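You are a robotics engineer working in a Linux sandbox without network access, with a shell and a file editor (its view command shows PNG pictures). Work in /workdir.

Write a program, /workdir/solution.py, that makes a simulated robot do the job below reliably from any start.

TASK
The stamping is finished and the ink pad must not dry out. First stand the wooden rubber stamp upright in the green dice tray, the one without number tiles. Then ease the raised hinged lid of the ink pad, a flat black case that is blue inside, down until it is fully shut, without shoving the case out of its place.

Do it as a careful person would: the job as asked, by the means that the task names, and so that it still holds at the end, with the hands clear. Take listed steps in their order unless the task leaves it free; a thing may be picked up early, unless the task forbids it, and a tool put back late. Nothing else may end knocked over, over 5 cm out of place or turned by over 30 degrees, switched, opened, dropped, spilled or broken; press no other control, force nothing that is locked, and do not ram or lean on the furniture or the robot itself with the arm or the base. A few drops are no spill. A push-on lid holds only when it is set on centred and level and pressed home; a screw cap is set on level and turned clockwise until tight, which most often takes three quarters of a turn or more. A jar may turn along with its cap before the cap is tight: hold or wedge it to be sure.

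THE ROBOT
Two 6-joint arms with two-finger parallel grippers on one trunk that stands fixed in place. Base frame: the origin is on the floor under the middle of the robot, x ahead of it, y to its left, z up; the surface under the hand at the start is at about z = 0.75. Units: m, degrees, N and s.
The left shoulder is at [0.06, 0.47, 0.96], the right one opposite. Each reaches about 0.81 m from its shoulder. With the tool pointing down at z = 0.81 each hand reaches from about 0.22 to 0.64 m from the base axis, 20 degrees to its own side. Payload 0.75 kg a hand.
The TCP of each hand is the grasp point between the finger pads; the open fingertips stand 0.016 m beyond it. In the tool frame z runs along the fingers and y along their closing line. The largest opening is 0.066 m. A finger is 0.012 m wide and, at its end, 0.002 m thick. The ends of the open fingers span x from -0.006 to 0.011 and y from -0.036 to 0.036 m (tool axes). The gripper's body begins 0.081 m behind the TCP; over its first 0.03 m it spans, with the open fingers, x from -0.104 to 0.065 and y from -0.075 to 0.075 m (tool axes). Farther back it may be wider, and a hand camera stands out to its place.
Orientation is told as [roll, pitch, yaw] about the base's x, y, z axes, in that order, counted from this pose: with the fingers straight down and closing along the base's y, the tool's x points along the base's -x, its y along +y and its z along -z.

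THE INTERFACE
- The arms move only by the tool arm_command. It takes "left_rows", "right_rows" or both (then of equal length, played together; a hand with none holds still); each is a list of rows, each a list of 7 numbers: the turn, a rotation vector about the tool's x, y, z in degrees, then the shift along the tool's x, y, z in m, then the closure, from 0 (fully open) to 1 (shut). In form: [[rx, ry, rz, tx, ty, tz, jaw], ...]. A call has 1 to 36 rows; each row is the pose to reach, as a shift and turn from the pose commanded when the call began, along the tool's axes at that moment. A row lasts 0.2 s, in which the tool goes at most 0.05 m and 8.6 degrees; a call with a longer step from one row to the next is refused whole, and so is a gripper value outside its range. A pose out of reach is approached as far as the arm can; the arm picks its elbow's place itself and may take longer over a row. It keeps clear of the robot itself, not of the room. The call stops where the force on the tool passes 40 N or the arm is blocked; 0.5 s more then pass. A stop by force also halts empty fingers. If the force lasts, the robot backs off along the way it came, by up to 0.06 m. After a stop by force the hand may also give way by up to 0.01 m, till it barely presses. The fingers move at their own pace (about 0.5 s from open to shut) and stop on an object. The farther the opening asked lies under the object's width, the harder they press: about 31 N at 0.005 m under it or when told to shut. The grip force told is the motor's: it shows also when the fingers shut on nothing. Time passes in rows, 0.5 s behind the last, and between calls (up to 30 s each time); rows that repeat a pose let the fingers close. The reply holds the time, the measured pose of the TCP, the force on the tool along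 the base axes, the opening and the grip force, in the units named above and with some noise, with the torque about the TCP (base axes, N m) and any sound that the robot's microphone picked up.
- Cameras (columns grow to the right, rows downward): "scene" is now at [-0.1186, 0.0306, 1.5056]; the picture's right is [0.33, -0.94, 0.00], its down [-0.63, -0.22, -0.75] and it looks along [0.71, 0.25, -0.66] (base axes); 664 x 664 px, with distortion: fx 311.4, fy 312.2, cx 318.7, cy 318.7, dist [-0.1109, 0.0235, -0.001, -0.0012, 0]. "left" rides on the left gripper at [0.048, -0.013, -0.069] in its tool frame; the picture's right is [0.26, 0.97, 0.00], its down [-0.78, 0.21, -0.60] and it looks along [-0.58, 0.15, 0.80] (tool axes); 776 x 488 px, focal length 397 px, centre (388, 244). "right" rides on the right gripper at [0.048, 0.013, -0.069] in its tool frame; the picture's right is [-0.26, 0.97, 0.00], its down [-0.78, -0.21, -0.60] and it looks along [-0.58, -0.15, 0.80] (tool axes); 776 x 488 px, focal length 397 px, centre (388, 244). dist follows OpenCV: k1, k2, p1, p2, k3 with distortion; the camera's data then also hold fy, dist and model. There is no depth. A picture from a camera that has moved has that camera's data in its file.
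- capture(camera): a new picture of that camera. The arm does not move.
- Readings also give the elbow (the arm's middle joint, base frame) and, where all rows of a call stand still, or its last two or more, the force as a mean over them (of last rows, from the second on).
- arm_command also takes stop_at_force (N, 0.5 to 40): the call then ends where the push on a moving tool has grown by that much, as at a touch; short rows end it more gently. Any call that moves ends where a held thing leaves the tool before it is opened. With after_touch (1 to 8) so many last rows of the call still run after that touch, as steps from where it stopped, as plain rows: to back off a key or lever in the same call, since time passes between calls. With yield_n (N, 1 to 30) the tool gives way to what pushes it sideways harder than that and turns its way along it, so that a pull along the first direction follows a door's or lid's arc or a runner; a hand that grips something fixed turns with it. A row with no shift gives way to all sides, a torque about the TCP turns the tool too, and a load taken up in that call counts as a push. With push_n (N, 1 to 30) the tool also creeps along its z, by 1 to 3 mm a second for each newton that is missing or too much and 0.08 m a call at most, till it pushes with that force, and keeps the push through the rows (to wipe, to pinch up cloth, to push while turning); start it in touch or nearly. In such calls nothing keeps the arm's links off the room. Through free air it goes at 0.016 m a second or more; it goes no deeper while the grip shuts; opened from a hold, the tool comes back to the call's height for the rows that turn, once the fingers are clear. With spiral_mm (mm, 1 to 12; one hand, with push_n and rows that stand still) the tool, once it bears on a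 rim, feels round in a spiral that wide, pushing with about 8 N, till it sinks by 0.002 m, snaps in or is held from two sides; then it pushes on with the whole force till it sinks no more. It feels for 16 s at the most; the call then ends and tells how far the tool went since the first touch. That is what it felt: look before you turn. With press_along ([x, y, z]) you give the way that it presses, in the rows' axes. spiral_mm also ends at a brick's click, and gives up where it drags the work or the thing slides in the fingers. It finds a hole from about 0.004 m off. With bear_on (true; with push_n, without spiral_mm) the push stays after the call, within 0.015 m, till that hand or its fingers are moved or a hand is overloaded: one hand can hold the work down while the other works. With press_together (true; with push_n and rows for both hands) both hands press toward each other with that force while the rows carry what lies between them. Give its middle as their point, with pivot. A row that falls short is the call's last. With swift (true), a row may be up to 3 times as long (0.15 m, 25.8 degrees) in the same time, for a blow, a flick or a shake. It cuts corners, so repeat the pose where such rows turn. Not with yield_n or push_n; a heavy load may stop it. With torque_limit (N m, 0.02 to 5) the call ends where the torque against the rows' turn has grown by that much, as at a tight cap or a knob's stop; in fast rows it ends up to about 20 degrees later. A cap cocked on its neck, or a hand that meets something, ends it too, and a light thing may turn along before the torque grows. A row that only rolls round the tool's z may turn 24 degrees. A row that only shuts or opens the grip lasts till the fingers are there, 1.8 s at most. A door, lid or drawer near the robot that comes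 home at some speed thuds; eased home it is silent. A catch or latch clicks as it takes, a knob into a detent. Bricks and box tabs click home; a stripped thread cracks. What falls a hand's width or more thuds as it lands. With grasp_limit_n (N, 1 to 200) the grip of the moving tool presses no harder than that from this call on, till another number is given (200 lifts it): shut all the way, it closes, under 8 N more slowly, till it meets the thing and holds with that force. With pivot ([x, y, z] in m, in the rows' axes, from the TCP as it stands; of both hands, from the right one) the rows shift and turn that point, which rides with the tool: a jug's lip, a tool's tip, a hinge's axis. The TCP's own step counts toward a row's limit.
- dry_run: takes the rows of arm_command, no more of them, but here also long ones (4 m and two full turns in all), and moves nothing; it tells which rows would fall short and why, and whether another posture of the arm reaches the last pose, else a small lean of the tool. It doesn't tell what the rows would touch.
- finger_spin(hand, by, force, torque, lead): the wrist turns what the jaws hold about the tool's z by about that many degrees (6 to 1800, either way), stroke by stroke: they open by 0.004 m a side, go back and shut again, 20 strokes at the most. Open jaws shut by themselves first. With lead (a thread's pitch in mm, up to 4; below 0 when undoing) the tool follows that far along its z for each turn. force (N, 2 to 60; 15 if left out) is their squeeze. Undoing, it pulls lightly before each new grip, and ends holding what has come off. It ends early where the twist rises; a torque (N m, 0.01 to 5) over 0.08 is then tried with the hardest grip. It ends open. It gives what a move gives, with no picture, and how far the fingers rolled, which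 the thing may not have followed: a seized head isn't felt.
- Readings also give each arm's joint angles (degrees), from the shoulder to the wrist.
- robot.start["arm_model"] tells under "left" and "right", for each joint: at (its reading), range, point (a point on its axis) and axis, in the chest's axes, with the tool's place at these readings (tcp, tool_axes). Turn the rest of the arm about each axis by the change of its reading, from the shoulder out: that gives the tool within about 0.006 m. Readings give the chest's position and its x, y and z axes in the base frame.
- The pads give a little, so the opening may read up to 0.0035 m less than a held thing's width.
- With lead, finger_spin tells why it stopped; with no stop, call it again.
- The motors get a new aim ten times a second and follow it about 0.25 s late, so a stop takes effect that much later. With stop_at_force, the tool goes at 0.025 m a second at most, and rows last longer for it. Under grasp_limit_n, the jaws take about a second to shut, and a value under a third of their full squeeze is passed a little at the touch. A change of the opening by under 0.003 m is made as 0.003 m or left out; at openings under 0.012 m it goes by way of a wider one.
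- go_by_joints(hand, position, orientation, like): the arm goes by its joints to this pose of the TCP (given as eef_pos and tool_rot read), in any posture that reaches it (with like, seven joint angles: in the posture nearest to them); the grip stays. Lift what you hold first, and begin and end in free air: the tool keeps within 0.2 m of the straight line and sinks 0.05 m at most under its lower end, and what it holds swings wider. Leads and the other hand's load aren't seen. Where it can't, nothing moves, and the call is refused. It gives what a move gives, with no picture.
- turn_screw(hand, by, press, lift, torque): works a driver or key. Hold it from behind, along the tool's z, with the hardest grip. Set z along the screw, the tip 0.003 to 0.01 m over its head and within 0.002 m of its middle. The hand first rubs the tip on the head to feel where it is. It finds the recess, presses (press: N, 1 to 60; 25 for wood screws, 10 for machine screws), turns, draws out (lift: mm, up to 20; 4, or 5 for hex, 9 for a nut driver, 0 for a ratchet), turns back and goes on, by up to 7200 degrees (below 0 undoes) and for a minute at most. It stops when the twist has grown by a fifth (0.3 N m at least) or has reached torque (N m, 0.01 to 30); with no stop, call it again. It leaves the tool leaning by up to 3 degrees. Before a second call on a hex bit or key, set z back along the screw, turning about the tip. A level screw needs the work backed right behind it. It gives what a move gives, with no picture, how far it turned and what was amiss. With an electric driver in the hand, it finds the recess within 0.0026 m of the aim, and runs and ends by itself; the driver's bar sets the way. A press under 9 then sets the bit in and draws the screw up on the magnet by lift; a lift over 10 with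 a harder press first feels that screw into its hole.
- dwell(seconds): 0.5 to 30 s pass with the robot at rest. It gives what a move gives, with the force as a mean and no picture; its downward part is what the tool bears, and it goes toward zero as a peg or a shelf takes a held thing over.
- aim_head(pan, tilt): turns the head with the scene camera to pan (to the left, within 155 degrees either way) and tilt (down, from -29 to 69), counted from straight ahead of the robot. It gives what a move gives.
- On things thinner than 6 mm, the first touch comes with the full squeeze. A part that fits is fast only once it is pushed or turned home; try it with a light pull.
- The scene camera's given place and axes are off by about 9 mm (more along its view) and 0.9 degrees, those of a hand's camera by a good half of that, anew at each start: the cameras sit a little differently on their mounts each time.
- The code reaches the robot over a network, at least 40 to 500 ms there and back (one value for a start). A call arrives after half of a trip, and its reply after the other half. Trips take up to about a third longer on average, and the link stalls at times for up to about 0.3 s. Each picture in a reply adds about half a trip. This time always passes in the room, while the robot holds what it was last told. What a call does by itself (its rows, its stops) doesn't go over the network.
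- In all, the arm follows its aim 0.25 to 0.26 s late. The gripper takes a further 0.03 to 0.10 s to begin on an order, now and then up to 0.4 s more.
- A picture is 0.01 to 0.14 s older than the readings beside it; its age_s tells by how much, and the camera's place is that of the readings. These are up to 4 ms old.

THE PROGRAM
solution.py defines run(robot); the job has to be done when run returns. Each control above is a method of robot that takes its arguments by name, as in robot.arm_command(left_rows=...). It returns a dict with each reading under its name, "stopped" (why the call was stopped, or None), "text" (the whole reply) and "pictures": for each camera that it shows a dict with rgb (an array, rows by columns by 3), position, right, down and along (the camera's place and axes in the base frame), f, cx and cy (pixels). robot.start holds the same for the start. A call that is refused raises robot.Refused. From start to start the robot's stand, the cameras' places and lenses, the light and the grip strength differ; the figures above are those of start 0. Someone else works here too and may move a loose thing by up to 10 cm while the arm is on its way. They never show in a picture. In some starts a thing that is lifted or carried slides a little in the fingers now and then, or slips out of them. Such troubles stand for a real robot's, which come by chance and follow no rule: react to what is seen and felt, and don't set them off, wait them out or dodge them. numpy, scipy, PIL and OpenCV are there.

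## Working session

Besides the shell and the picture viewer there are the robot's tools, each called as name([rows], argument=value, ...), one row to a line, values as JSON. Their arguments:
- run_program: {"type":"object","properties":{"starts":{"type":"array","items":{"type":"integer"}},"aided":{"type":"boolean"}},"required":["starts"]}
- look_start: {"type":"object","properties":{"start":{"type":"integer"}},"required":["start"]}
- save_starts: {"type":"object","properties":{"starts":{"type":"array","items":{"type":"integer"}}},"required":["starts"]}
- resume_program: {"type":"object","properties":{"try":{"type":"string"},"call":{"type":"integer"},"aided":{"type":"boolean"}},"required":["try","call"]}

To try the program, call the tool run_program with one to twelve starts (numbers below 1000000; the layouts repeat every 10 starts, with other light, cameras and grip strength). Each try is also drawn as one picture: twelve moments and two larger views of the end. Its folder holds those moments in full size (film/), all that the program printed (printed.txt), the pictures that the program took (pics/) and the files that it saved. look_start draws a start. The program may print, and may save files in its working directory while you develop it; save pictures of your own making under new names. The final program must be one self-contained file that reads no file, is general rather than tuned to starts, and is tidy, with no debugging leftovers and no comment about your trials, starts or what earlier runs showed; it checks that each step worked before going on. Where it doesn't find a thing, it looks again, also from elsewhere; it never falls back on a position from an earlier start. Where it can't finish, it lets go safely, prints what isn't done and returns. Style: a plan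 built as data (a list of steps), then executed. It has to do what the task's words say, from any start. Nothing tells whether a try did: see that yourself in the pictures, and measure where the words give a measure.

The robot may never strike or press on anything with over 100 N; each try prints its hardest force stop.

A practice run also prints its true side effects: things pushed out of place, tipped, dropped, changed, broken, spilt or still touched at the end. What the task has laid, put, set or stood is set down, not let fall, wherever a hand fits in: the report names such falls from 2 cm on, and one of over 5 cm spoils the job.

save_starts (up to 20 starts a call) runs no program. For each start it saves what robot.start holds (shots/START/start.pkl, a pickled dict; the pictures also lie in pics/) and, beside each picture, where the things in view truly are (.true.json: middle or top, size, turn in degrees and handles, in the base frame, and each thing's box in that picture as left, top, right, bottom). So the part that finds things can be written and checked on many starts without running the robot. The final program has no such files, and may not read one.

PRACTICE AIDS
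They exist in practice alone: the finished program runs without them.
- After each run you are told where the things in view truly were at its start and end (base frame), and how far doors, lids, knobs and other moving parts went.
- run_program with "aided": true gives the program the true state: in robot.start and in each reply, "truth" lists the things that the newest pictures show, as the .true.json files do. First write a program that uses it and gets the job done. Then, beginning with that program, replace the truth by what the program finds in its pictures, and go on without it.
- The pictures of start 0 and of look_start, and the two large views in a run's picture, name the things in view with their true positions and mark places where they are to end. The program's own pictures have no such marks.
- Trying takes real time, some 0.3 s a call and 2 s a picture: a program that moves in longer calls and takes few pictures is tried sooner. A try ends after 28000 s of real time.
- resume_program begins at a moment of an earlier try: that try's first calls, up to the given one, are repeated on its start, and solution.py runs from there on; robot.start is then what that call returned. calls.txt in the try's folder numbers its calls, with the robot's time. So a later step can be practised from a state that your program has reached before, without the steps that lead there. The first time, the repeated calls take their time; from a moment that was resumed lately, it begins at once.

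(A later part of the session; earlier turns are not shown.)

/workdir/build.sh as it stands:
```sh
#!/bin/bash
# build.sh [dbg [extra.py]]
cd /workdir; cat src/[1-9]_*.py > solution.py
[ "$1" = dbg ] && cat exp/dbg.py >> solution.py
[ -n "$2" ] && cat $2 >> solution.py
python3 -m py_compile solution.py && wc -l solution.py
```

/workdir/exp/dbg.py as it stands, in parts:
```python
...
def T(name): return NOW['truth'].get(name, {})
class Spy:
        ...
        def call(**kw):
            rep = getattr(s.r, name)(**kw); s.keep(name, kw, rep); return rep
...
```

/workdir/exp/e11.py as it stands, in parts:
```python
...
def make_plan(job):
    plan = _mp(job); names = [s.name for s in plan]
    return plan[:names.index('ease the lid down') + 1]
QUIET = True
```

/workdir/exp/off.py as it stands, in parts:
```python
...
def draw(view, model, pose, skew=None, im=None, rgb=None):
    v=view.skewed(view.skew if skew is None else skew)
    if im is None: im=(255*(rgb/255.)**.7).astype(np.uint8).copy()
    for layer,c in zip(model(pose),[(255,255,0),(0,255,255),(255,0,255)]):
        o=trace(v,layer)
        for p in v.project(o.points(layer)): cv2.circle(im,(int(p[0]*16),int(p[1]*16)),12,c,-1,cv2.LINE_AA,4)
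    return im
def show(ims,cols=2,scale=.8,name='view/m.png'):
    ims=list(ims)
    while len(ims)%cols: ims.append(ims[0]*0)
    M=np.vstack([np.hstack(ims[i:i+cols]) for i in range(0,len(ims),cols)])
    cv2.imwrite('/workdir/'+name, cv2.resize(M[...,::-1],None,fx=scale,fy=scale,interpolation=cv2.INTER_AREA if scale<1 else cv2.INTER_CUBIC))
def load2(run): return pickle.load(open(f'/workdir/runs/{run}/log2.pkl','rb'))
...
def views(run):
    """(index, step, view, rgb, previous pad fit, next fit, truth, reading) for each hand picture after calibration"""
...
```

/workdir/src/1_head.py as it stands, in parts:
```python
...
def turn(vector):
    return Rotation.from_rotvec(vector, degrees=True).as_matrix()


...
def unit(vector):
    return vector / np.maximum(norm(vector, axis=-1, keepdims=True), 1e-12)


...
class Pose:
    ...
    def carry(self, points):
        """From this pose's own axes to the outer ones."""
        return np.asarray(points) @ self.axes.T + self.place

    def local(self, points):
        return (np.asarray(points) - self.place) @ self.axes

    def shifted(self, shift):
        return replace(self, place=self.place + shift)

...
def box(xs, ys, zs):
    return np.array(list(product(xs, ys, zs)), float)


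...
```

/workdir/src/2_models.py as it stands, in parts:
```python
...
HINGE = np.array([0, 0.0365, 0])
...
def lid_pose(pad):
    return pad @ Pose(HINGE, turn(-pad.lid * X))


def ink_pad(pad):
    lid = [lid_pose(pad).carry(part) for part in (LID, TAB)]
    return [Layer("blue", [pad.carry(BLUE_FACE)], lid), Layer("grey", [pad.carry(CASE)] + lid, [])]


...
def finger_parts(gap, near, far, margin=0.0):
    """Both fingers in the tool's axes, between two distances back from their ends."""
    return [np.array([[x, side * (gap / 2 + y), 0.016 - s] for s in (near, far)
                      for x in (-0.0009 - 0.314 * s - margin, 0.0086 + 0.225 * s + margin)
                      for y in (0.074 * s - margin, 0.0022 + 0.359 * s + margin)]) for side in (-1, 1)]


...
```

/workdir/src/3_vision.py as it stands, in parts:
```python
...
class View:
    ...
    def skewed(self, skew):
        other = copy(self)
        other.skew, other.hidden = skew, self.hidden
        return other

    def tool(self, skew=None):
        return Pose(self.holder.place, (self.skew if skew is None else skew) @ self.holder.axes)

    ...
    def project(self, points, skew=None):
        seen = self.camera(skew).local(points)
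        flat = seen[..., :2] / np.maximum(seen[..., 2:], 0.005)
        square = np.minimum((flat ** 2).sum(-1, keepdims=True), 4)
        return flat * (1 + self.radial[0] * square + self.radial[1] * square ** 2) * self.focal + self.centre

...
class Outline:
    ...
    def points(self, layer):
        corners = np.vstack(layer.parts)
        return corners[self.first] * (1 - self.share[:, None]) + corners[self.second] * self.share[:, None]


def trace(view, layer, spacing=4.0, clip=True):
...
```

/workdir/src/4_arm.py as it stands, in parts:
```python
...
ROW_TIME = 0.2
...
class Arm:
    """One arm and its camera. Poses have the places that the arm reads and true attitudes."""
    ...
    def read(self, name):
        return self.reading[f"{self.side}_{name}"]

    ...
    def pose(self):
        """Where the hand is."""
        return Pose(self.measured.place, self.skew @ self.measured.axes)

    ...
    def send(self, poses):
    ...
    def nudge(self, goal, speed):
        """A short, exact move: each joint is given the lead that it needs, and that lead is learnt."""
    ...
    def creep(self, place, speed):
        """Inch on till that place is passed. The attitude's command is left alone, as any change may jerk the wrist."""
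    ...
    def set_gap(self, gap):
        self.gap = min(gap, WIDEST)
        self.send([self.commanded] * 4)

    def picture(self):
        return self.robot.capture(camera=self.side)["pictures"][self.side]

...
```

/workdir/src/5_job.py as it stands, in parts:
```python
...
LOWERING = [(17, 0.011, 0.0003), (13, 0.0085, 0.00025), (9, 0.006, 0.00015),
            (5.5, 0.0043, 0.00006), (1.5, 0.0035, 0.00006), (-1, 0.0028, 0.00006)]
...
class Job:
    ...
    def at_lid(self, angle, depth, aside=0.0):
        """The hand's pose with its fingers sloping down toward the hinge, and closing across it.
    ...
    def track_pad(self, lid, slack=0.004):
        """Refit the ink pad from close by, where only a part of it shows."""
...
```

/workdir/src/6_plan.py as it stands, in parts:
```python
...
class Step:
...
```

```bash
cd /workdir && cat exp/off.py && cat > a22.py <<'EOF'
exec(open('exp/off.py').read()); exec(open('src/4_arm.py').read())
import glob
np.set_printoptions(precision=1, suppress=True, linewidth=200, sign=' ')
for d in sorted(sum([glob.glob(f'runs/{a}_start*') for a in sys.argv[1:]],[])):
    L=load2(d.split('/')[1]); pad=None; out=[]; last=None; n=0
    class R: start=L[0][4]
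    arm=Arm(R,'right')
    for i,(kind,step,name,kw,rep) in enumerate(L):
        if kind=='cal': out.append('mount %s'%((kw['mount'][0]-kw['told'][0])*1e3))
        if kind=='fit' and 'pad' in name and kw['ok']:
            pad=Pose(kw['place'],kw['axes']); arm.skew=kw['skew']
            if 'ease' in step: out.append('|')
        if kind=='call' and name=='arm_command' and 'right_rows' in kw and 'ease' in step:
            arm.reading=rep
            t=pad.local(arm.pose.carry(np.array([.004,0,.019])-Y*arm.read('gripper_width')/2))-HINGE
            lid=[x for x in rep['truth'] if x['name']=='ink pad lid'][0]['now']
            c=[x for x in rep['truth'] if x['name']=='ink pad'][0]['centre']
            if c[:2]!=last: out.append('[%d %d]'%(c[0]*1000+.5,np.round(c[1]*1000))); last=c[:2]
            tab=turn(-lid*X)@np.array([0,-.0775,.0042]); e=(tab-t)*1e3
            s=np.radians(62); dep=-e[1]*np.cos(s)+e[2]*np.sin(s); nor=e[1]*np.sin(s)+e[2]*np.cos(s)
            if lid>0.05 and lid<25:
                n+=1
                if n%2 or lid>10: out.append('%.1f:%.1f/%.1f'%(lid,dep,nor))
            if rep.get('heard'): out.append('*')
    print(d[5:],' '.join(out))
EOF
python3 a22.py 022 023
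```

```text
import pickle,glob,sys,time
for f in sorted(glob.glob('/workdir/src/[123]_*.py')): exec(open(f).read())
np.set_printoptions(precision=4, suppress=True, linewidth=170)
DOWN=np.diag([-1.,1,-1])
def toolR(rpy): return Rotation.from_euler('xyz', rpy, degrees=True).as_matrix() @ DOWN
def load(run):
    L = pickle.load(open(f'/workdir/runs/{run}/log.pkl', 'rb')); out = []; last = None
    for tag, r in L:
        if 'clock' in r: last = r
        for cam, pic in r['pictures'].items():
            out.append(dict(tag=tag, cam=cam, pic=pic, rep=last, truth={(t['name'] + ('top' if 'top' in t else '')): t for t in r.get('truth', [])}))
    return out
def draw(view, model, pose, skew=None, im=None, rgb=None):
    v=view.skewed(view.skew if skew is None else skew)
    if im is None: im=(255*(rgb/255.)**.7).astype(np.uint8).copy()
    for layer,c in zip(model(pose),[(255,255,0),(0,255,255),(255,0,255)]):
        o=trace(v,layer)
        for p in v.project(o.points(layer)): cv2.circle(im,(int(p[0]*16),int(p[1]*16)),12,c,-1,cv2.LINE_AA,4)
    return im
def show(ims,cols=2,scale=.8,name='view/m.png'):
    ims=list(ims)
    while len(ims)%cols: ims.append(ims[0]*0)
    M=np.vstack([np.hstack(ims[i:i+cols]) for i in range(0,len(ims),cols)])
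    cv2.imwrite('/workdir/'+name, cv2.resize(M[...,::-1],None,fx=scale,fy=scale,interpolation=cv2.INTER_AREA if scale<1 else cv2.INTER_CUBIC))
def load2(run): return pickle.load(open(f'/workdir/runs/{run}/log2.pkl','rb'))
def unpack(pic): return dict(pic, rgb=cv2.imdecode(pic['rgb'],-1))
def meas(rep,h='right'): return Pose(np.array(rep[h+'_eef_pos']),toolR(rep[h+'_tool_rot']))
def views(run):
    """(index, step, view, rgb, previous pad fit, next fit, truth, reading) for each hand picture after calibration"""
    L=load2(run); cal=[e[3] for e in L if e[0]=='cal'][-1]; mount=Pose(*cal['mount']); told=Pose(*cal['told'])
    pad=None; skew=np.eye(3); rep=None; truth={}; out=[]; seen=False
    for i,(kind,step,name,kw,r) in enumerate(L):
        if kind=='cal': seen=True
        if kind=='fit' and 'pad' in name and kw['ok']: pad=Pose(kw['place'],kw['axes'],kw['lid']); skew=kw['skew']
        if kind!='call': continue
        for t in r.get('truth') or []: truth[t['name']+('top' if 'top' in t else '')]=t
        if 'clock' in r: rep=r
        if seen and 'right' in r['pictures']:
            p=unpack(r['pictures']['right'])
            v=View(p,camera_pose(p)@told.inverse,mount,skew,cal['cast'],finger_parts(rep['right_gripper_width'],0,.06))
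            out.append(dict(i=i,step=step,view=v,rgb=p['rgb'],pad=pad,fit=L[i+1][3] if L[i+1][0]=='fit' else None,truth=dict(truth),rep=rep))
    return out
022_start22 mount [ 2.6 -0.2 -6.2] [370 -140] | 20.2:14.7/1.3 | 18.3:14.4/1.4 16.5:13.0/1.6 | 15.5:12.7/1.9 14.5:12.3/2.3 13.8:12.2/2.0 11.9:11.0/1.7 | 10.6:10.6/1.7 9.4:9.4/1.6 7.2:7.8/1.5 6.4:7.7/1.5 5.8:7.6/1.1 [370 -139] 4.8:6.7/1.2 3.9:6.0/0.8 3.2:5.9/0.9 2.0:4.7/0.7 1.3:4.3/0.5 0.5:4.0/0.4
022_start23 mount [ 2.5 -0.7 -8. ] [370 -90] | 18.9:13.6/-0.4 | 17.2:12.2/0.3 15.1:11.3/0.2 [370 -89] 14.0:11.1/0.2 | 12.9:10.6/0.6 12.1:10.4/0.7 10.3:8.9/0.9 | 8.1:7.5/1.2 6.9:7.2/1.0 5.7:6.8/1.0 4.4:6.1/0.9 2.8:4.8/0.6 2.4:4.9/0.6 2.0:5.0/0.6 0.3:3.7/0.2 0.1:4.1/0.2
022_start29 mount [-5.3 -0.   2.6] [320 -90] | 19.2:14.1/0.5 | 17.5:13.6/0.3 15.4:12.0/0.5 13.8:11.6/0.2 | 12.8:9.8/1.9 12.2:9.9/1.8 11.0:9.5/1.6 | [320 -89] 10.8:10.0/1.1 10.0:9.7/1.1 7.3:7.4/1.1 5.7:6.1/0.9 4.3:5.4/0.8 3.9:5.4/0.7 3.3:5.4/0.7 2.8:5.2/0.7 2.3:5.1/0.7 1.3:4.1/0.3 [320 -88] 0.2:3.2/0.0
022_start30 mount [-3.1  2.4 -3.9] [370 -40] | 20.5:12.1/-1.1 | 18.4:11.3/-0.5 17.3:11.1/-0.7 16.1:11.3/-0.6 14.8:11.1/-0.6 13.7:11.2/-0.5 12.6:10.9/-0.4 10.8:10.1/0.1 | 8.7:9.3/0.2 6.5:7.8/0.1 4.7:6.3/-0.1 3.2:5.2/-0.0 2.2:4.6/-0.2 1.1:3.8/-0.2 0.5:3.4/-0.2 [370 -39] 0.4:3.7/-0.9
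023_start31 mount [-1.8 -4.9  2.2] [320 -90] 23.3:14.4/-0.3 | 20.7:15.0/0.8 | 18.2:13.7/1.0 16.7:13.4/1.0 14.9:12.5/1.8 | 13.1:12.1/1.8 11.5:10.9/1.6 | 8.4:8.1/1.3 [320 -89] 7.0:7.2/1.0 5.8:6.3/1.2 5.2:6.0/0.8 4.2:5.4/0.5 3.6:5.1/0.4 2.9:5.0/0.2 *
023_start32 mount [-4.3  1.3  2.9] [370 -140] | 18.8:14.0/0.2 | 16.8:12.8/0.2 15.2:12.8/0.2 | 14.0:12.0/0.6 13.2:11.3/0.8 12.7:11.2/1.3 11.4:10.2/1.3 | 8.8:8.3/1.3 [370 -139] 6.8:7.1/0.9 5.7:6.5/0.8 4.6:6.1/0.7 3.6:5.3/0.5 2.9:5.1/0.5 2.5:4.8/0.1 1.7:4.2/0.1 1.3:4.1/-0.2 0.3:3.5/-0.1
023_start33 mount [-0.7 -2.1  3.2] [370 -90] | 18.7:13.0/-0.5 | 16.9:11.3/0.1 15.4:10.7/0.3 13.8:10.5/0.2 | 12.3:10.5/0.5 11.7:10.1/1.0 10.7:9.5/0.9 | 9.0:8.3/1.1 7.3:7.2/1.0 [370 -89] 6.2:6.9/0.6 4.9:6.1/0.4 4.0:5.7/0.1 2.9:4.9/0.2 1.5:3.9/0.0 0.5:3.0/-0.5
023_start34 mount [ 3.4 -0.5  1.3] [370 -40] | 22.4:13.5/1.6 | 20.3:13.4/1.7 18.6:13.2/1.5 17.6:13.0/1.8 16.7:12.8/1.5 14.6:12.4/1.8 | 14.1:13.0/1.8 13.2:12.8/2.0 | 10.2:10.2/2.0 8.7:9.7/1.9 6.9:8.5/1.7 5.2:7.1/1.6 4.4:6.4/1.2 [370 -39] 4.1:6.4/1.0 2.6:5.3/1.0 2.2:5.1/0.8 1.2:4.1/0.7 0.7:4.0/0.7 0.4:4.1/0.5 [371 -38] 0.1:4.3/-0.0
023_start35 mount [ 10.7   5.6 -13. ] [320 -90] 24.0:13.3/-3.6 22.7:12.5/-3.4 | [320 -89] 15.8:10.3/-0.7 | 15.0:11.5/-0.3 14.9:11.8/-0.8 13.9:11.4/-0.7 | 12.8:10.7/-0.1 12.0:10.5/0.1 10.0:8.6/0.2 | [320 -88] 7.7:6.8/0.4 6.6:6.4/0.3 5.4:5.8/-0.1 4.0:4.9/0.0 2.8:4.0/-0.4 1.7:3.5/-0.4 0.6:2.6/-0.8
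023_start36 mount [ 3.8  1.9  1. ] [370 -140] 23.8:13.7/-1.1 | 18.0:12.5/-0.4 | 15.4:11.3/-0.3 [370 -139] 14.1:10.9/0.1 | 13.3:10.3/0.3 11.7:8.8/0.8 11.3:8.9/0.8 10.1:9.5/0.4 | 9.6:9.5/0.9 7.5:7.7/0.6 5.9:6.8/0.3 4.7:6.3/0.2 3.6:5.6/-0.0 2.5:4.7/-0.1 1.1:3.6/-0.2 0.5:3.1/-0.2 [370 -138] 0.1:3.3/-0.6
023_start37 mount [-1.7 -1.9  5.2] [370 -90] | 18.1:12.7/-1.3 | [370 -89] 15.7:11.8/-1.2 13.7:10.8/-1.0 | 12.6:9.9/-0.3 11.8:10.1/0.1 10.3:8.5/0.3 | 9.2:8.1/-0.0 6.5:6.1/0.3 4.6:4.4/-0.2 3.6:4.2/-0.4 2.3:3.5/-0.5 1.6:3.0/-0.7 [370 -88] 0.4:2.3/-1.2
023_start38 mount [ 0.4 -1.2  5.5] [370 -40] | 20.7:13.9/1.2 | 18.9:12.9/1.0 17.9:12.9/0.9 16.9:12.8/0.6 14.8:12.1/0.8 | 13.9:11.3/1.3 12.5:10.5/1.5 11.7:10.4/1.6 | 10.0:9.3/1.8 8.0:8.0/1.5 [370 -39] 7.1:7.8/1.6 5.7:6.7/1.2 5.1:6.5/1.3 3.8:5.7/1.3 2.5:5.3/0.7 2.0:5.0/0.4 0.8:4.2/0.6 [370 -38]
```

```bash
cd /workdir && cat > a23.py <<'EOF'
exec(open('exp/off.py').read())
ims=[]
for run in sys.argv[1:]:
    V=[v for v in views(run) if 'ease' in v['step']]
    for v in V[-1:]+V[:1]:
        f=v['fit']; view=v['view']
        im=draw(view,ink_pad,Pose(f['place'],f['axes'],f['lid']),f['skew'],rgb=v['rgb'])
        t=view.tool(f['skew'])
        for part in finger_parts(v['rep']['right_gripper_width'],0,.026):
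            h=cv2.convexHull((view.project(t.carry(part),f['skew'])*16).astype(np.int32))
            cv2.polylines(im,[h],True,(255,0,255),1,cv2.LINE_AA,4)
        ims.append(im)
show(ims,2,1.0)
EOF
python3 a23.py 023_start31 023_start37
```

```text
(no output)
```

View /workdir/view/m.png

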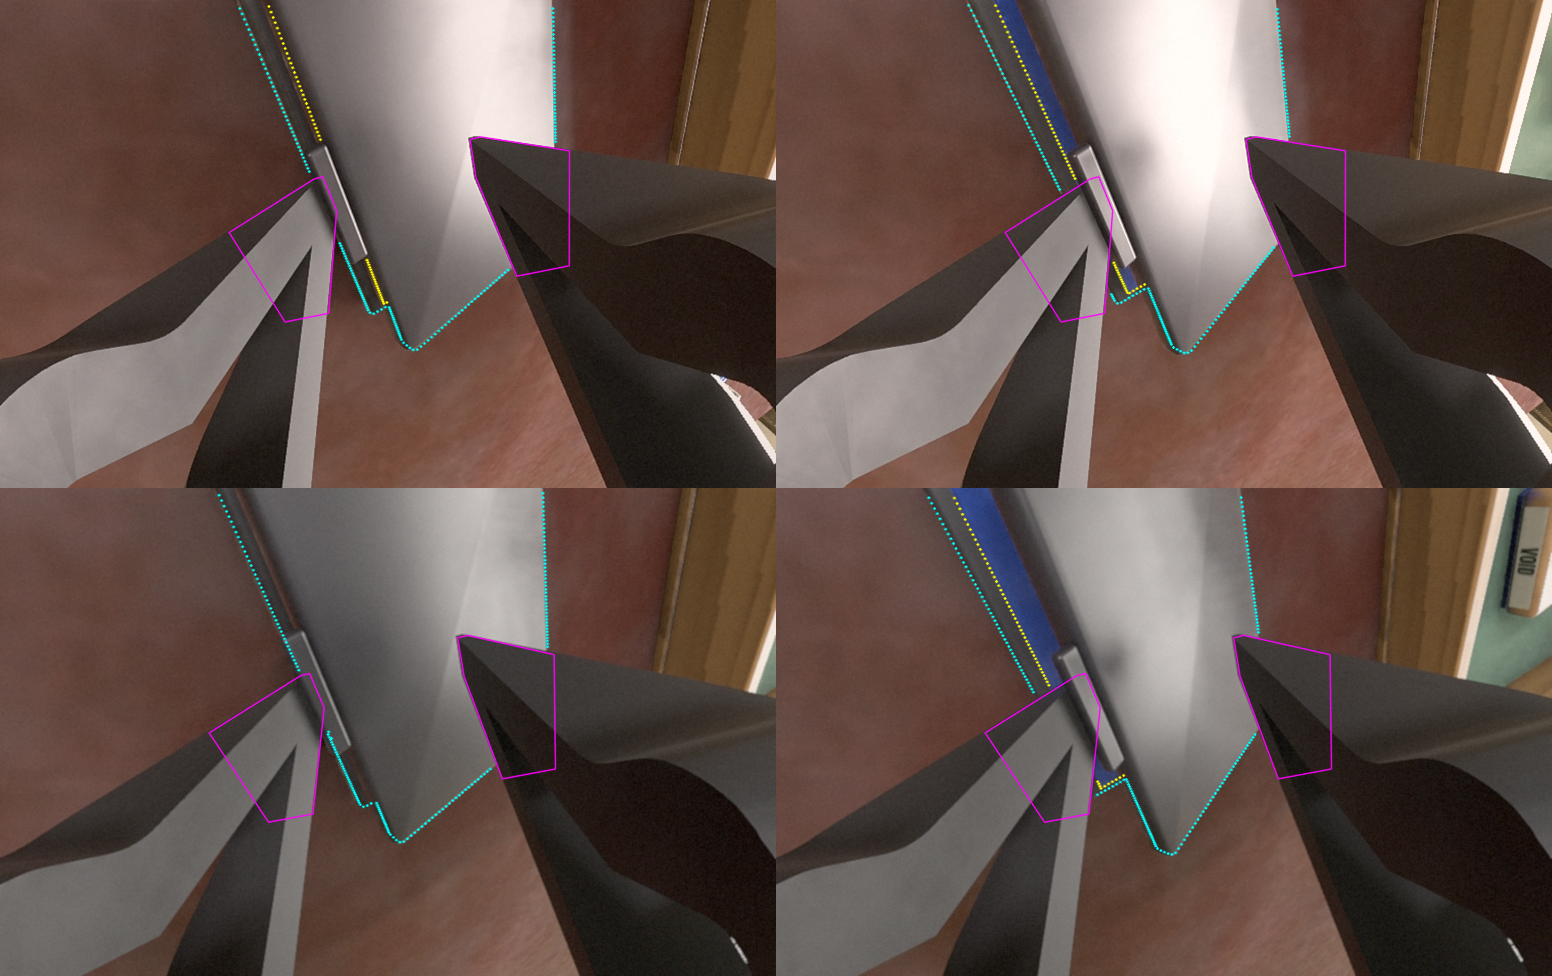

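```bash
cd /workdir && ls exp runs | tr '\n' ' '; echo; grep -l 014 a*.py; for f in exp/e[6-9].py; do echo "## $f"; head -30 $f; done 2>/dev/null | cut -c1-200 | head -120; cat rep.py
```

```text
exp: bundle.py dbg.py e1.py e10.py e11.py e12.py e13.py e13b.py e2.py e3.py e4.py e5.py e6.py e7.py e8.py e9.py kin.py lib.py off.py vis.py  runs: 002_start3 003_start3 004_start3 005_start3 006_start0 006_start1 006_start2 006_start4 006_start5 006_start6 007_start10 007_start11 007_start12 007_start13 007_start14 007_start15 007_start16 007_start7 007_start8 007_start9 008_start0 008_start1 009_start0 009_start1 009_start8 010_start0 010_start1 011_start11 011_start20 011_start21 011_start22 011_start23 011_start24 012_start24 013_start22 013_start24 014_start11 014_start20 014_start21 014_start22 014_start23 014_start24 014_start25 014_start26 015_start11 015_start20 015_start23 015_start24 015_start27 015_start28 015_start29 015_start30 016_start23 016_start27 016_start29 017_start23 018_start23 019_start22 019_start23 019_start29 019_start30 020_start29 021_start29 022_start22 022_start23 022_start29 022_start30 023_start31 023_start32 023_start33 023_start34 023_start35 023_start36 023_start37 023_start38 
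a10.py
a2.py
## exp/e6.py
def run(robot):
    b = Bot(robot); h = 'right'
    seen = {}
    def watch(tag):
        for n in ('rubber stamp', 'dice tray', 'ink pad'):
            try: t = b.thing(n)
            except IndexError: continue
            v = (t['centre'], t['yaw'], t['tilt'])
            if n in seen and not (n == 'rubber stamp' and b.jaw[h] and not b.last['stopped']) and (np.abs(np.subtract(v[0], seen[n][0])).max() > .004 or abs(v[2] - seen[n][2]) > 5): print('  #', tag, 
            seen[n] = v
    import io, contextlib
    def mv(*a, **k):
        with contextlib.redirect_stdout(io.StringIO()): r = b.move(*a, **k)
        watch(k.get('tag'))
        if r['stopped'] or r.get('heard'): print('  !', k.get('tag'), r['stopped'], r.get('heard'), r[h + '_gripper_width'])
        return r
    def knob(): return np.array(b.thing('rubber stamp')['handles'][0])
    watch('start')
    mv('left', [.30, .42, 1.05], tag='park')
    b.note(robot.aim_head(pan=0, tilt=55), 'head'); b.cap('scene', 'survey'); watch('survey')
    def az(p): return np.degrees(np.arctan2(*(p - SH[h])[1::-1]))
    st = knob(); R = aimR(az(st), 0)
    mv(h, st + .10 * R[:, 0] + [0, 0, .14], R, tag='look', hold=2)
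    for d in (.09, .04):
        st = knob(); R = aimR(az(st), 35)
        mv(h, st - d * (R[:, 2] * .82 - R[:, 0] * .3) + [0, 0, .01], R, tag=f'pre{d}', step=.012, hold=2)
    st = knob()
    mv(h, st, R, step=.003, tag='at', hold=2)
    st = knob()
    mv(h, b.cmd[h][0] + st - b.pose(h)[0], R, step=.001, tag='fix', hold=2)
## exp/e7.py
def run(robot):
    b = Bot(robot); h = 'right'; k = Kin(robot.start, h)
    import io, contextlib
    out = []
    with contextlib.redirect_stdout(io.StringIO()):
        b.move('left', [.3, .42, 1.05])
        R = Rot.from_euler('x', 28, degrees=True).as_matrix() @ R0
        b.move(h, [.37, -.14, .90], R, hold=3)
        q0 = k.ik(*b.cmd[h], np.delete(b.last['right_joint angles'], 2))
        last = 0
        tri = list(np.arange(0, 3, .2)) + list(np.arange(3, -3, -.2)) + list(np.arange(-3, 3, .2)) + list(np.arange(3, -3, -1.)) + list(np.arange(-3, 3.1, 1.))
        for a in tri:
            poses = [k.fk(q0 + (last + (a - last) * s))[:2] for s in (1/3, 2/3, 1)]
            r = b.path(h, poses); last = a
            out.append((r['clock'], q0 + a, np.delete(r['right_joint angles'], 2), r['right_eef_pos'], b.cmd[h][0]))
    pickle.dump(out, open('loop.pkl', 'wb'))
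## exp/e8.py


def run(robot):
    import io, contextlib
    b = Bot(robot); out = []
    px, py = b.thing('ink pad')['centre'][:2] if b.truth else (.37, -.04)
    def shoot(tag):
        r = b.cap('left'); out.append((tag, r['pictures']['left'], b.last, b.truth))
    with contextlib.redirect_stdout(io.StringIO()):
        b.jaw['right'] = 1 - .034 / .066
        b.move('left', [px - .15, py + .2, .95], aimR(0, 50))
        b.move('left', [px - .15, py - .025, .90], aimR(0, 50))
        for dx, dy, z in ((-.13, -.025, .80), (-.11, -.025, .785), (-.11, .04, .785), (-.11, -.06, .785), (-.11, -.025, .79)):
            b.move('left', [px + dx, py + dy, z], aimR(0, 50), step=.01, hold=3); shoot('stall')
        p, R = b.cmd['right']
        b.move('right', p + [0, -.012, .012], step=.001, hold=3)
        b.move('right', p + [0, -.04, .06], step=.01, hold=3)
        for dx, dy, z in ((-.11, -.025, .785), (-.11, .04, .785), (-.11, -.06, .785), (-.09, -.025, .783)):
            b.move('left', [px + dx, py + dy, z], aimR(0, 50), step=.01, hold=3); shoot('shut')
    pickle.dump(out, open('side.pkl', 'wb'))
## exp/e9.py

_mp = make_plan
def make_plan(job):
    plan = _mp(job); names = [s.name for s in plan]
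    def tip_pose(u, w):
        p = job.at_lid(0, 0, job.arm.read('gripper_width') / 2)
        return p.shifted(job.pad.axes @ [0, TAB_REACH - u, w])
    def tip():
        t = job.pad.local(job.arm.pose.carry(FINGERTIP - Y * job.arm.read('gripper_width') / 2)) - HINGE
        return np.array([-t[1], t[2]]) * 1e3
    def probe():
        arm = job.arm; NOW['step'] = 'probe'
        arm.set_gap(.034)
        arm.move(tip_pose(.07, .06), speed=.04); arm.glide(tip_pose(.066, .035), speed=.02, stride=.02)
        job.track_pad(job.pad.lid, .006); arm.glide(tip_pose(.066, .02), speed=.01); job.track_pad(job.pad.lid)
        for u in (.062, .070, .0725, .0745, .076, .084):
            arm.glide(tip_pose(u - .002, .02), speed=.01, stride=.02); arm.glide(tip_pose(u, .010), speed=.005, stride=.006)
            H = []
            for k in range(20):
                arm.move(arm.aim.shifted(-.0015 * Z), speed=.002, hold=3)
                H.append((*tip(), arm.read('mean force')[2]))
                if len(H) > 3 and H[-4][1] - H[-1][1] < .9: break
            print('u %.1f ->' % (u * 1e3), np.array(H[-4:]).ravel(), T('ink pad')['centre'])
            arm.glide(arm.pose.shifted(.012 * Z), speed=.01, stride=.02)
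    return plan[:names.index('find the lid') + 1] + [Step('probe', probe)]
import sys,re,glob
for d in sorted(glob.glob(f'runs/{sys.argv[1]}_start*'),key=lambda d:int(d.split('start')[1])):
    t=open(d+'/dbg.txt').read(); print('##',d, '|', open(d+'/printed.txt').read().strip().replace('\n',' / ')[:int(sys.argv[2]) if len(sys.argv)>2 else 60])
    e=t[t.rfind('== ease'):]
    tips=re.findall(r'tip (\S+) (\S+) lid (\S+) pad (\[.*?\]) (\S+)',e)[:5]
    fits=re.findall(r'track_pad (\w+) sup (\S+) n (\d+) off (\[.*?\]).* lid (\S+) (\S+)',e)
    print('  ',' '.join(f'({a},{b}:{c})' for a,b,c,_,_ in tips), tips and tips[-1][3:])
    print('  ',' '.join(f"{a[0]}{b} {' '.join(o[1:-1].split())} L{l}/{m};" for a,b,n,o,l,m in fits))
```

```bash
cd /workdir && for s in 31 32 33 34 35 36 37 38; do echo $s; sed -n '/== put a finger/,/== see that the lid/p' runs/023_start$s/dbg.txt | grep track_pad | sed 's/rot.*skew/skew/; s/others.*//' ; done
```

```text
31
  track_pad OK sup 1.00 n 287 off [ 4.6 -9.4 -3.9] skew [ 3.6 -1.1  2. ] lid 111.2 111.3 
  track_pad OK sup 1.00 n 322 off [ 5.1 -9.8 -4.3] skew [ 3.8 -1.1  2. ] lid 111.1 111.3 
  track_pad OK sup 1.00 n 420 off [ 3.7 -7.  -6.4] skew [ 4.1 -1.9  1.5] lid 93.9 95.0 
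  track_pad OK sup 0.98 n 371 off [ 0.8 -2.5 -4.4] skew [ 3.8 -3.1  0.5] lid 65.3 68.0 
  track_pad OK sup 0.90 n 197 off [-0.  -0.5 -4.5] skew [ 3.8 -2.9  0.1] lid 22.2 23.3 
  track_pad OK sup 0.82 n 183 off [-0.7 -0.2 -4. ] skew [ 3.9 -3.   0. ] lid 19.4 20.7 
  track_pad OK sup 0.67 n 142 off [-1.5 -0.6 -3.1] skew [ 3.8 -3.   0.1] lid 14.1 14.9 
  track_pad OK sup 0.68 n 144 off [-1.4 -0.4 -3. ] skew [ 3.7 -2.9  0.3] lid 10.8 11.4 
32
  track_pad OK sup 0.99 n 298 off [ 1.4 -4.5 -1.9] skew [-0.7 -1.6  2.4] lid 111.4 111.4 
  track_pad OK sup 0.99 n 325 off [ 1.7 -4.5 -2. ] skew [-0.6 -1.5  2.5] lid 111.4 111.4 
  track_pad OK sup 1.00 n 352 off [ 2.4 -4.1 -0.8] skew [-0.7 -1.3  2.9] lid 95.1 95.5 
  track_pad OK sup 1.00 n 373 off [ 4.  -2.4  1. ] skew [ 0.3 -1.2  3.2] lid 68.7 70.9 
  track_pad OK sup 0.94 n 207 off [ 5.  -2.7 -0.4] skew [ 0.5 -0.6  3.4] lid 25.5 26.3 
  track_pad OK sup 0.90 n 189 off [ 5.3 -2.8 -0.4] skew [ 0.5 -0.6  3.4] lid 17.7 18.7 
  track_pad OK sup 0.70 n 146 off [ 5.3 -2.4 -0.3] skew [ 0.5 -0.5  3.8] lid 14.2 15.1 
  track_pad OK sup 0.83 n 133 off [ 4.5 -2.7 -0.1] skew [ 0.5 -0.3  4.1] lid 11.0 11.3 
33
  track_pad OK sup 0.99 n 310 off [ 4.  -3.9 -3.8] skew [1.8 0.2 0.4] lid 111.0 111.3 
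  track_pad OK sup 0.99 n 343 off [ 3.6 -4.4 -3.6] skew [1.9 0.2 0.4] lid 111.0 111.3 
  track_pad OK sup 1.00 n 387 off [ 1.9 -3.2 -4. ] skew [2.  0.1 0.1] lid 94.3 95.1 
  track_pad OK sup 0.91 n 446 off [-0.2  1.  -3.9] skew [ 3.2 -0.  -0.4] lid 67.5 70.3 
  track_pad OK sup 0.94 n 209 off [-0.5  0.2 -5.2] skew [ 2.   0.4 -0.4] lid 29.0 30.2 
  track_pad OK sup 0.90 n 192 off [-0.2  1.2 -5.9] skew [ 1.5  0.4 -0.7] lid 18.1 18.6 
  track_pad OK sup 0.75 n 162 off [ 0.6  1.5 -5.7] skew [ 1.5  0.2 -0.8] lid 12.9 13.8 
  track_pad OK sup 0.84 n 141 off [ 1.2  1.7 -5.7] skew [ 1.5  0.1 -0.8] lid 9.7 10.7 
34
  track_pad OK sup 0.99 n 344 off [-1.8 -2.8 -3.6] skew [-1.2 -2.3  4.4] lid 111.0 111.3 
  track_pad OK sup 0.99 n 385 off [-1.4 -2.4 -2.4] skew [-1.  -2.4  4.4] lid 111.0 111.3 
  track_pad OK sup 0.99 n 438 off [-0.1 -1.   0.6] skew [-0.8 -2.7  5. ] lid 94.4 95.0 
  track_pad OK sup 0.90 n 464 off [2.9 0.8 2.4] skew [ 0.4 -2.9  5.3] lid 68.8 71.2 
  track_pad OK sup 0.90 n 204 off [3.7 1.1 1.7] skew [ 1.1 -2.6  5.3] lid 27.6 28.8 
  track_pad OK sup 0.89 n 200 off [4.4 0.9 1.7] skew [ 0.8 -2.7  5.2] lid 21.0 22.4 
  track_pad OK sup 0.69 n 152 off [4.6 0.4 2.3] skew [ 0.7 -2.8  5.2] lid 13.3 14.6 
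  track_pad OK sup 0.75 n 152 off [4.6 0.4 2.1] skew [ 0.7 -2.7  5.3] lid 12.0 13.2 
35
  track_pad OK sup 0.99 n 348 off [ 8.  -7.7 -3.2] skew [ 4.3  0.7 -0.4] lid 111.3 111.3 
  track_pad OK sup 1.00 n 382 off [ 7.5 -7.8 -2.6] skew [ 4.3  0.7 -0.6] lid 111.2 111.3 
  track_pad OK sup 0.99 n 340 off [ 4.1 -6.  -5. ] skew [ 4.2  0.3 -1.4] lid 94.5 95.1 
  track_pad OK sup 0.99 n 262 off [-2.7 -3.  -6.5] skew [ 3.   0.8 -2.4] lid 68.4 69.0 
  track_pad OK sup 0.90 n 194 off [-2.2  2.2 -7.3] skew [ 2.9 -0.6 -3. ] lid 22.0 22.7 
  track_pad OK sup 0.71 n 147 off [-2.5  2.  -6.5] skew [ 2.8 -0.6 -3. ] lid 15.0 15.8 
  track_pad OK sup 0.77 n 153 off [-2.7  2.6 -6.6] skew [ 2.8 -0.6 -3.2] lid 13.2 13.8 
  track_pad OK sup 0.83 n 140 off [-2.1  2.9 -6.5] skew [ 2.7 -0.7 -3.3] lid 9.0 9.9 
36
  track_pad OK sup 0.99 n 338 off [ 6.2 -2.9 -3.3] skew [3.7 1.7 2.4] lid 111.2 111.3 
  track_pad OK sup 1.00 n 385 off [ 5.8 -3.1 -3. ] skew [3.6 1.6 2.2] lid 111.2 111.3 
  track_pad OK sup 0.99 n 378 off [ 1.  -1.9 -5. ] skew [3.8 0.7 1.3] lid 94.7 95.5 
  track_pad OK sup 0.99 n 352 off [-2.9  1.4 -6.6] skew [ 3.8 -0.5  0.3] lid 68.4 69.7 
  track_pad OK sup 0.90 n 207 off [-5.1  3.1 -7.2] skew [ 3.7 -0.7 -0.3] lid 23.1 23.8 
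  track_pad OK sup 0.82 n 180 off [-5.   3.4 -7. ] skew [ 3.4 -1.  -0.6] lid 16.9 18.0 
  track_pad OK sup 0.86 n 150 off [-4.5  2.7 -7.2] skew [ 3.3 -1.  -0.2] lid 12.8 14.1 
  track_pad OK sup 0.88 n 146 off [-4.1  3.2 -7.1] skew [ 3.2 -1.1 -0.4] lid 8.6 10.1 
37
  track_pad OK sup 1.00 n 299 off [ 0.5  0.1 -1.9] skew [1.4 2.2 3.5] lid 111.6 111.4 
  track_pad OK sup 1.00 n 326 off [ 1.   0.4 -2.9] skew [1.8 2.1 3.4] lid 111.3 111.4 
  track_pad OK sup 0.94 n 351 off [-0.5  1.4 -3.7] skew [1.9 0.9 2.7] lid 95.9 96.4 
  track_pad OK sup 0.91 n 457 off [-3.   2.8 -3.9] skew [ 2.2 -0.2  1.9] lid 69.0 70.6 
  track_pad OK sup 0.92 n 205 off [-2.5  3.3 -7. ] skew [ 2.1 -0.4  1.6] lid 27.6 28.3 
  track_pad OK sup 0.91 n 196 off [-2.8  3.5 -7. ] skew [ 1.8 -0.4  1.5] lid 18.0 18.1 
  track_pad OK sup 0.72 n 156 off [-2.2  3.3 -7.1] skew [ 1.9 -0.4  1.2] lid 13.2 13.7 
  track_pad OK sup 0.87 n 146 off [-2.2  3.3 -7.1] skew [ 1.9 -0.5  1.2] lid 9.5 10.2 
38
  track_pad OK sup 0.98 n 331 off [ 2.3 -4.  -3.6] skew [1.3 0.  1.7] lid 111.0 111.3 
  track_pad OK sup 0.99 n 400 off [ 2.4 -4.4 -3.5] skew [ 1.5 -0.   1.7] lid 110.9 111.3 
  track_pad OK sup 1.00 n 411 off [ 0.8 -3.5 -3.6] skew [ 2.1 -0.8  1.4] lid 94.3 95.1 
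  track_pad OK sup 0.95 n 478 off [ 0.4 -0.6 -3.3] skew [ 3.  -1.6  1. ] lid 68.9 71.4 
  track_pad OK sup 0.87 n 206 off [-0.5 -0.  -3.8] skew [ 3.3 -1.4  0.6] lid 28.1 28.9 
  track_pad OK sup 0.92 n 204 off [ 0.1 -0.5 -4. ] skew [ 2.8 -1.5  0.5] lid 19.4 20.7 
  track_pad OK sup 0.66 n 147 off [ 0.8 -0.2 -4.2] skew [ 2.7 -1.5  0.7] lid 13.5 14.8 
  track_pad OK sup 0.78 n 142 off [ 2.1  0.1 -4.1] skew [ 2.5 -1.5  0.5] lid 9.7 11.7 
```

```bash
cd /workdir && cat > a24.py <<'EOF'
exec(open('exp/off.py').read())
ims=[]
for run in sys.argv[1:]:
    V=[v for v in views(run) if 'ease' in v['step']]
    for v in V[1:]:
        f=v['fit']; view=v['view'].skewed(f['skew']); pad=Pose(f['place'],f['axes'],f['lid'])
        x0,y0,k=250,100,3
        im=(255*(v['rgb']/255.)**.55).astype(np.uint8)[y0:y0+280,x0:x0+200]
        im=cv2.resize(im,None,fx=k,fy=k,interpolation=cv2.INTER_CUBIC)
        def P(p): return (view.project(p)-[x0,y0]+.5)*k-.5
        for layer,c in zip(ink_pad(pad),[(255,255,0),(0,255,255)]):
            o=trace(view,layer,8)
            for p in P(o.points(layer)): cv2.circle(im,(int(p[0]),int(p[1])),1,c,-1)
        for p in P(lid_pose(pad).carry(box((-.015,.015),(-.0775,-.0724),(.0042,.007)))): cv2.circle(im,(int(p[0]),int(p[1])),2,(255,0,0),-1)
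        ims.append(im)
show(ims,3,.85)
EOF
python3 a24.py 023_start31 023_start37
```

```text
(no output)
```

View /workdir/view/m.png

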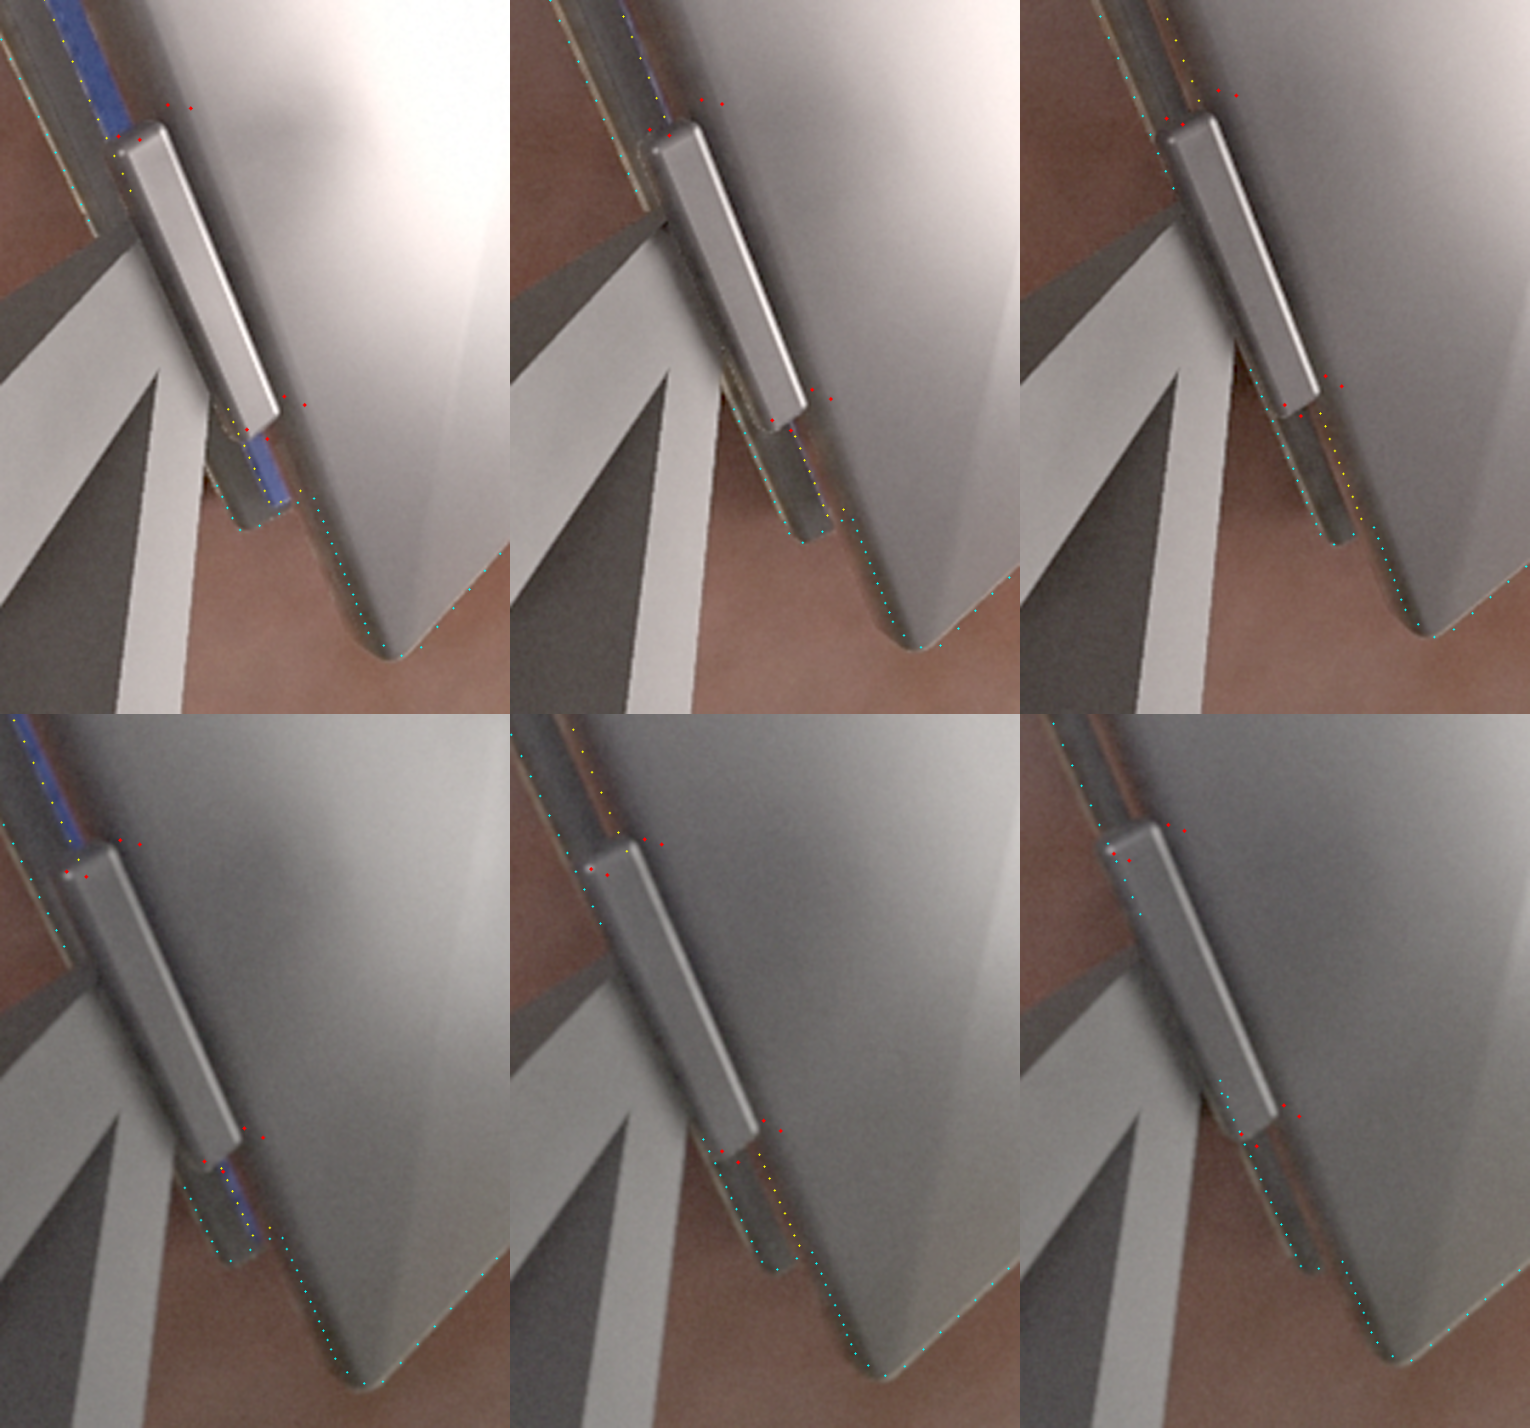

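```bash
cd /workdir
cat > exp/e14.py <<'EOF'

QUIET = True
_mp = make_plan
def make_plan(job):
    plan = _mp(job); names = [s.name for s in plan]
    def lower():
        arm = job.arm; NOW['step'] = 'ease the lid down'
        for gap in (0.022, 0.026, 0.030, 0.034):
            arm.set_gap(gap)
        aside = arm.read("gripper_width") / 2
        job.track_pad(26)
        arm.nudge(job.at_lid(22, 0.0135, aside), 0.003)
        for angle, depth, speed in LOWERING[:3]:
            job.track_pad(angle + 2, slack=0.001)
            arm.creep(job.at_lid(angle, depth + (angle == 9) * .001, aside).place + (angle == 9) * .0015 * Z, speed)
        arm.picture()
        goal = job.at_lid(7.5, -.004, aside).place
        for k in range(40):
            rest = goal - arm.pose.place
            arm.send([arm.commanded.shifted(row * ROW_TIME * .0001 * unit(rest)) for row in range(1, 16)])
            if T('ink pad lid').get('now') < .05: break
        arm.picture()
    return plan[:names.index('ease the lid down')] + [Step('lower', lower)]
EOF
./build.sh dbg exp/e14.py
```

```text
1070 solution.py
```

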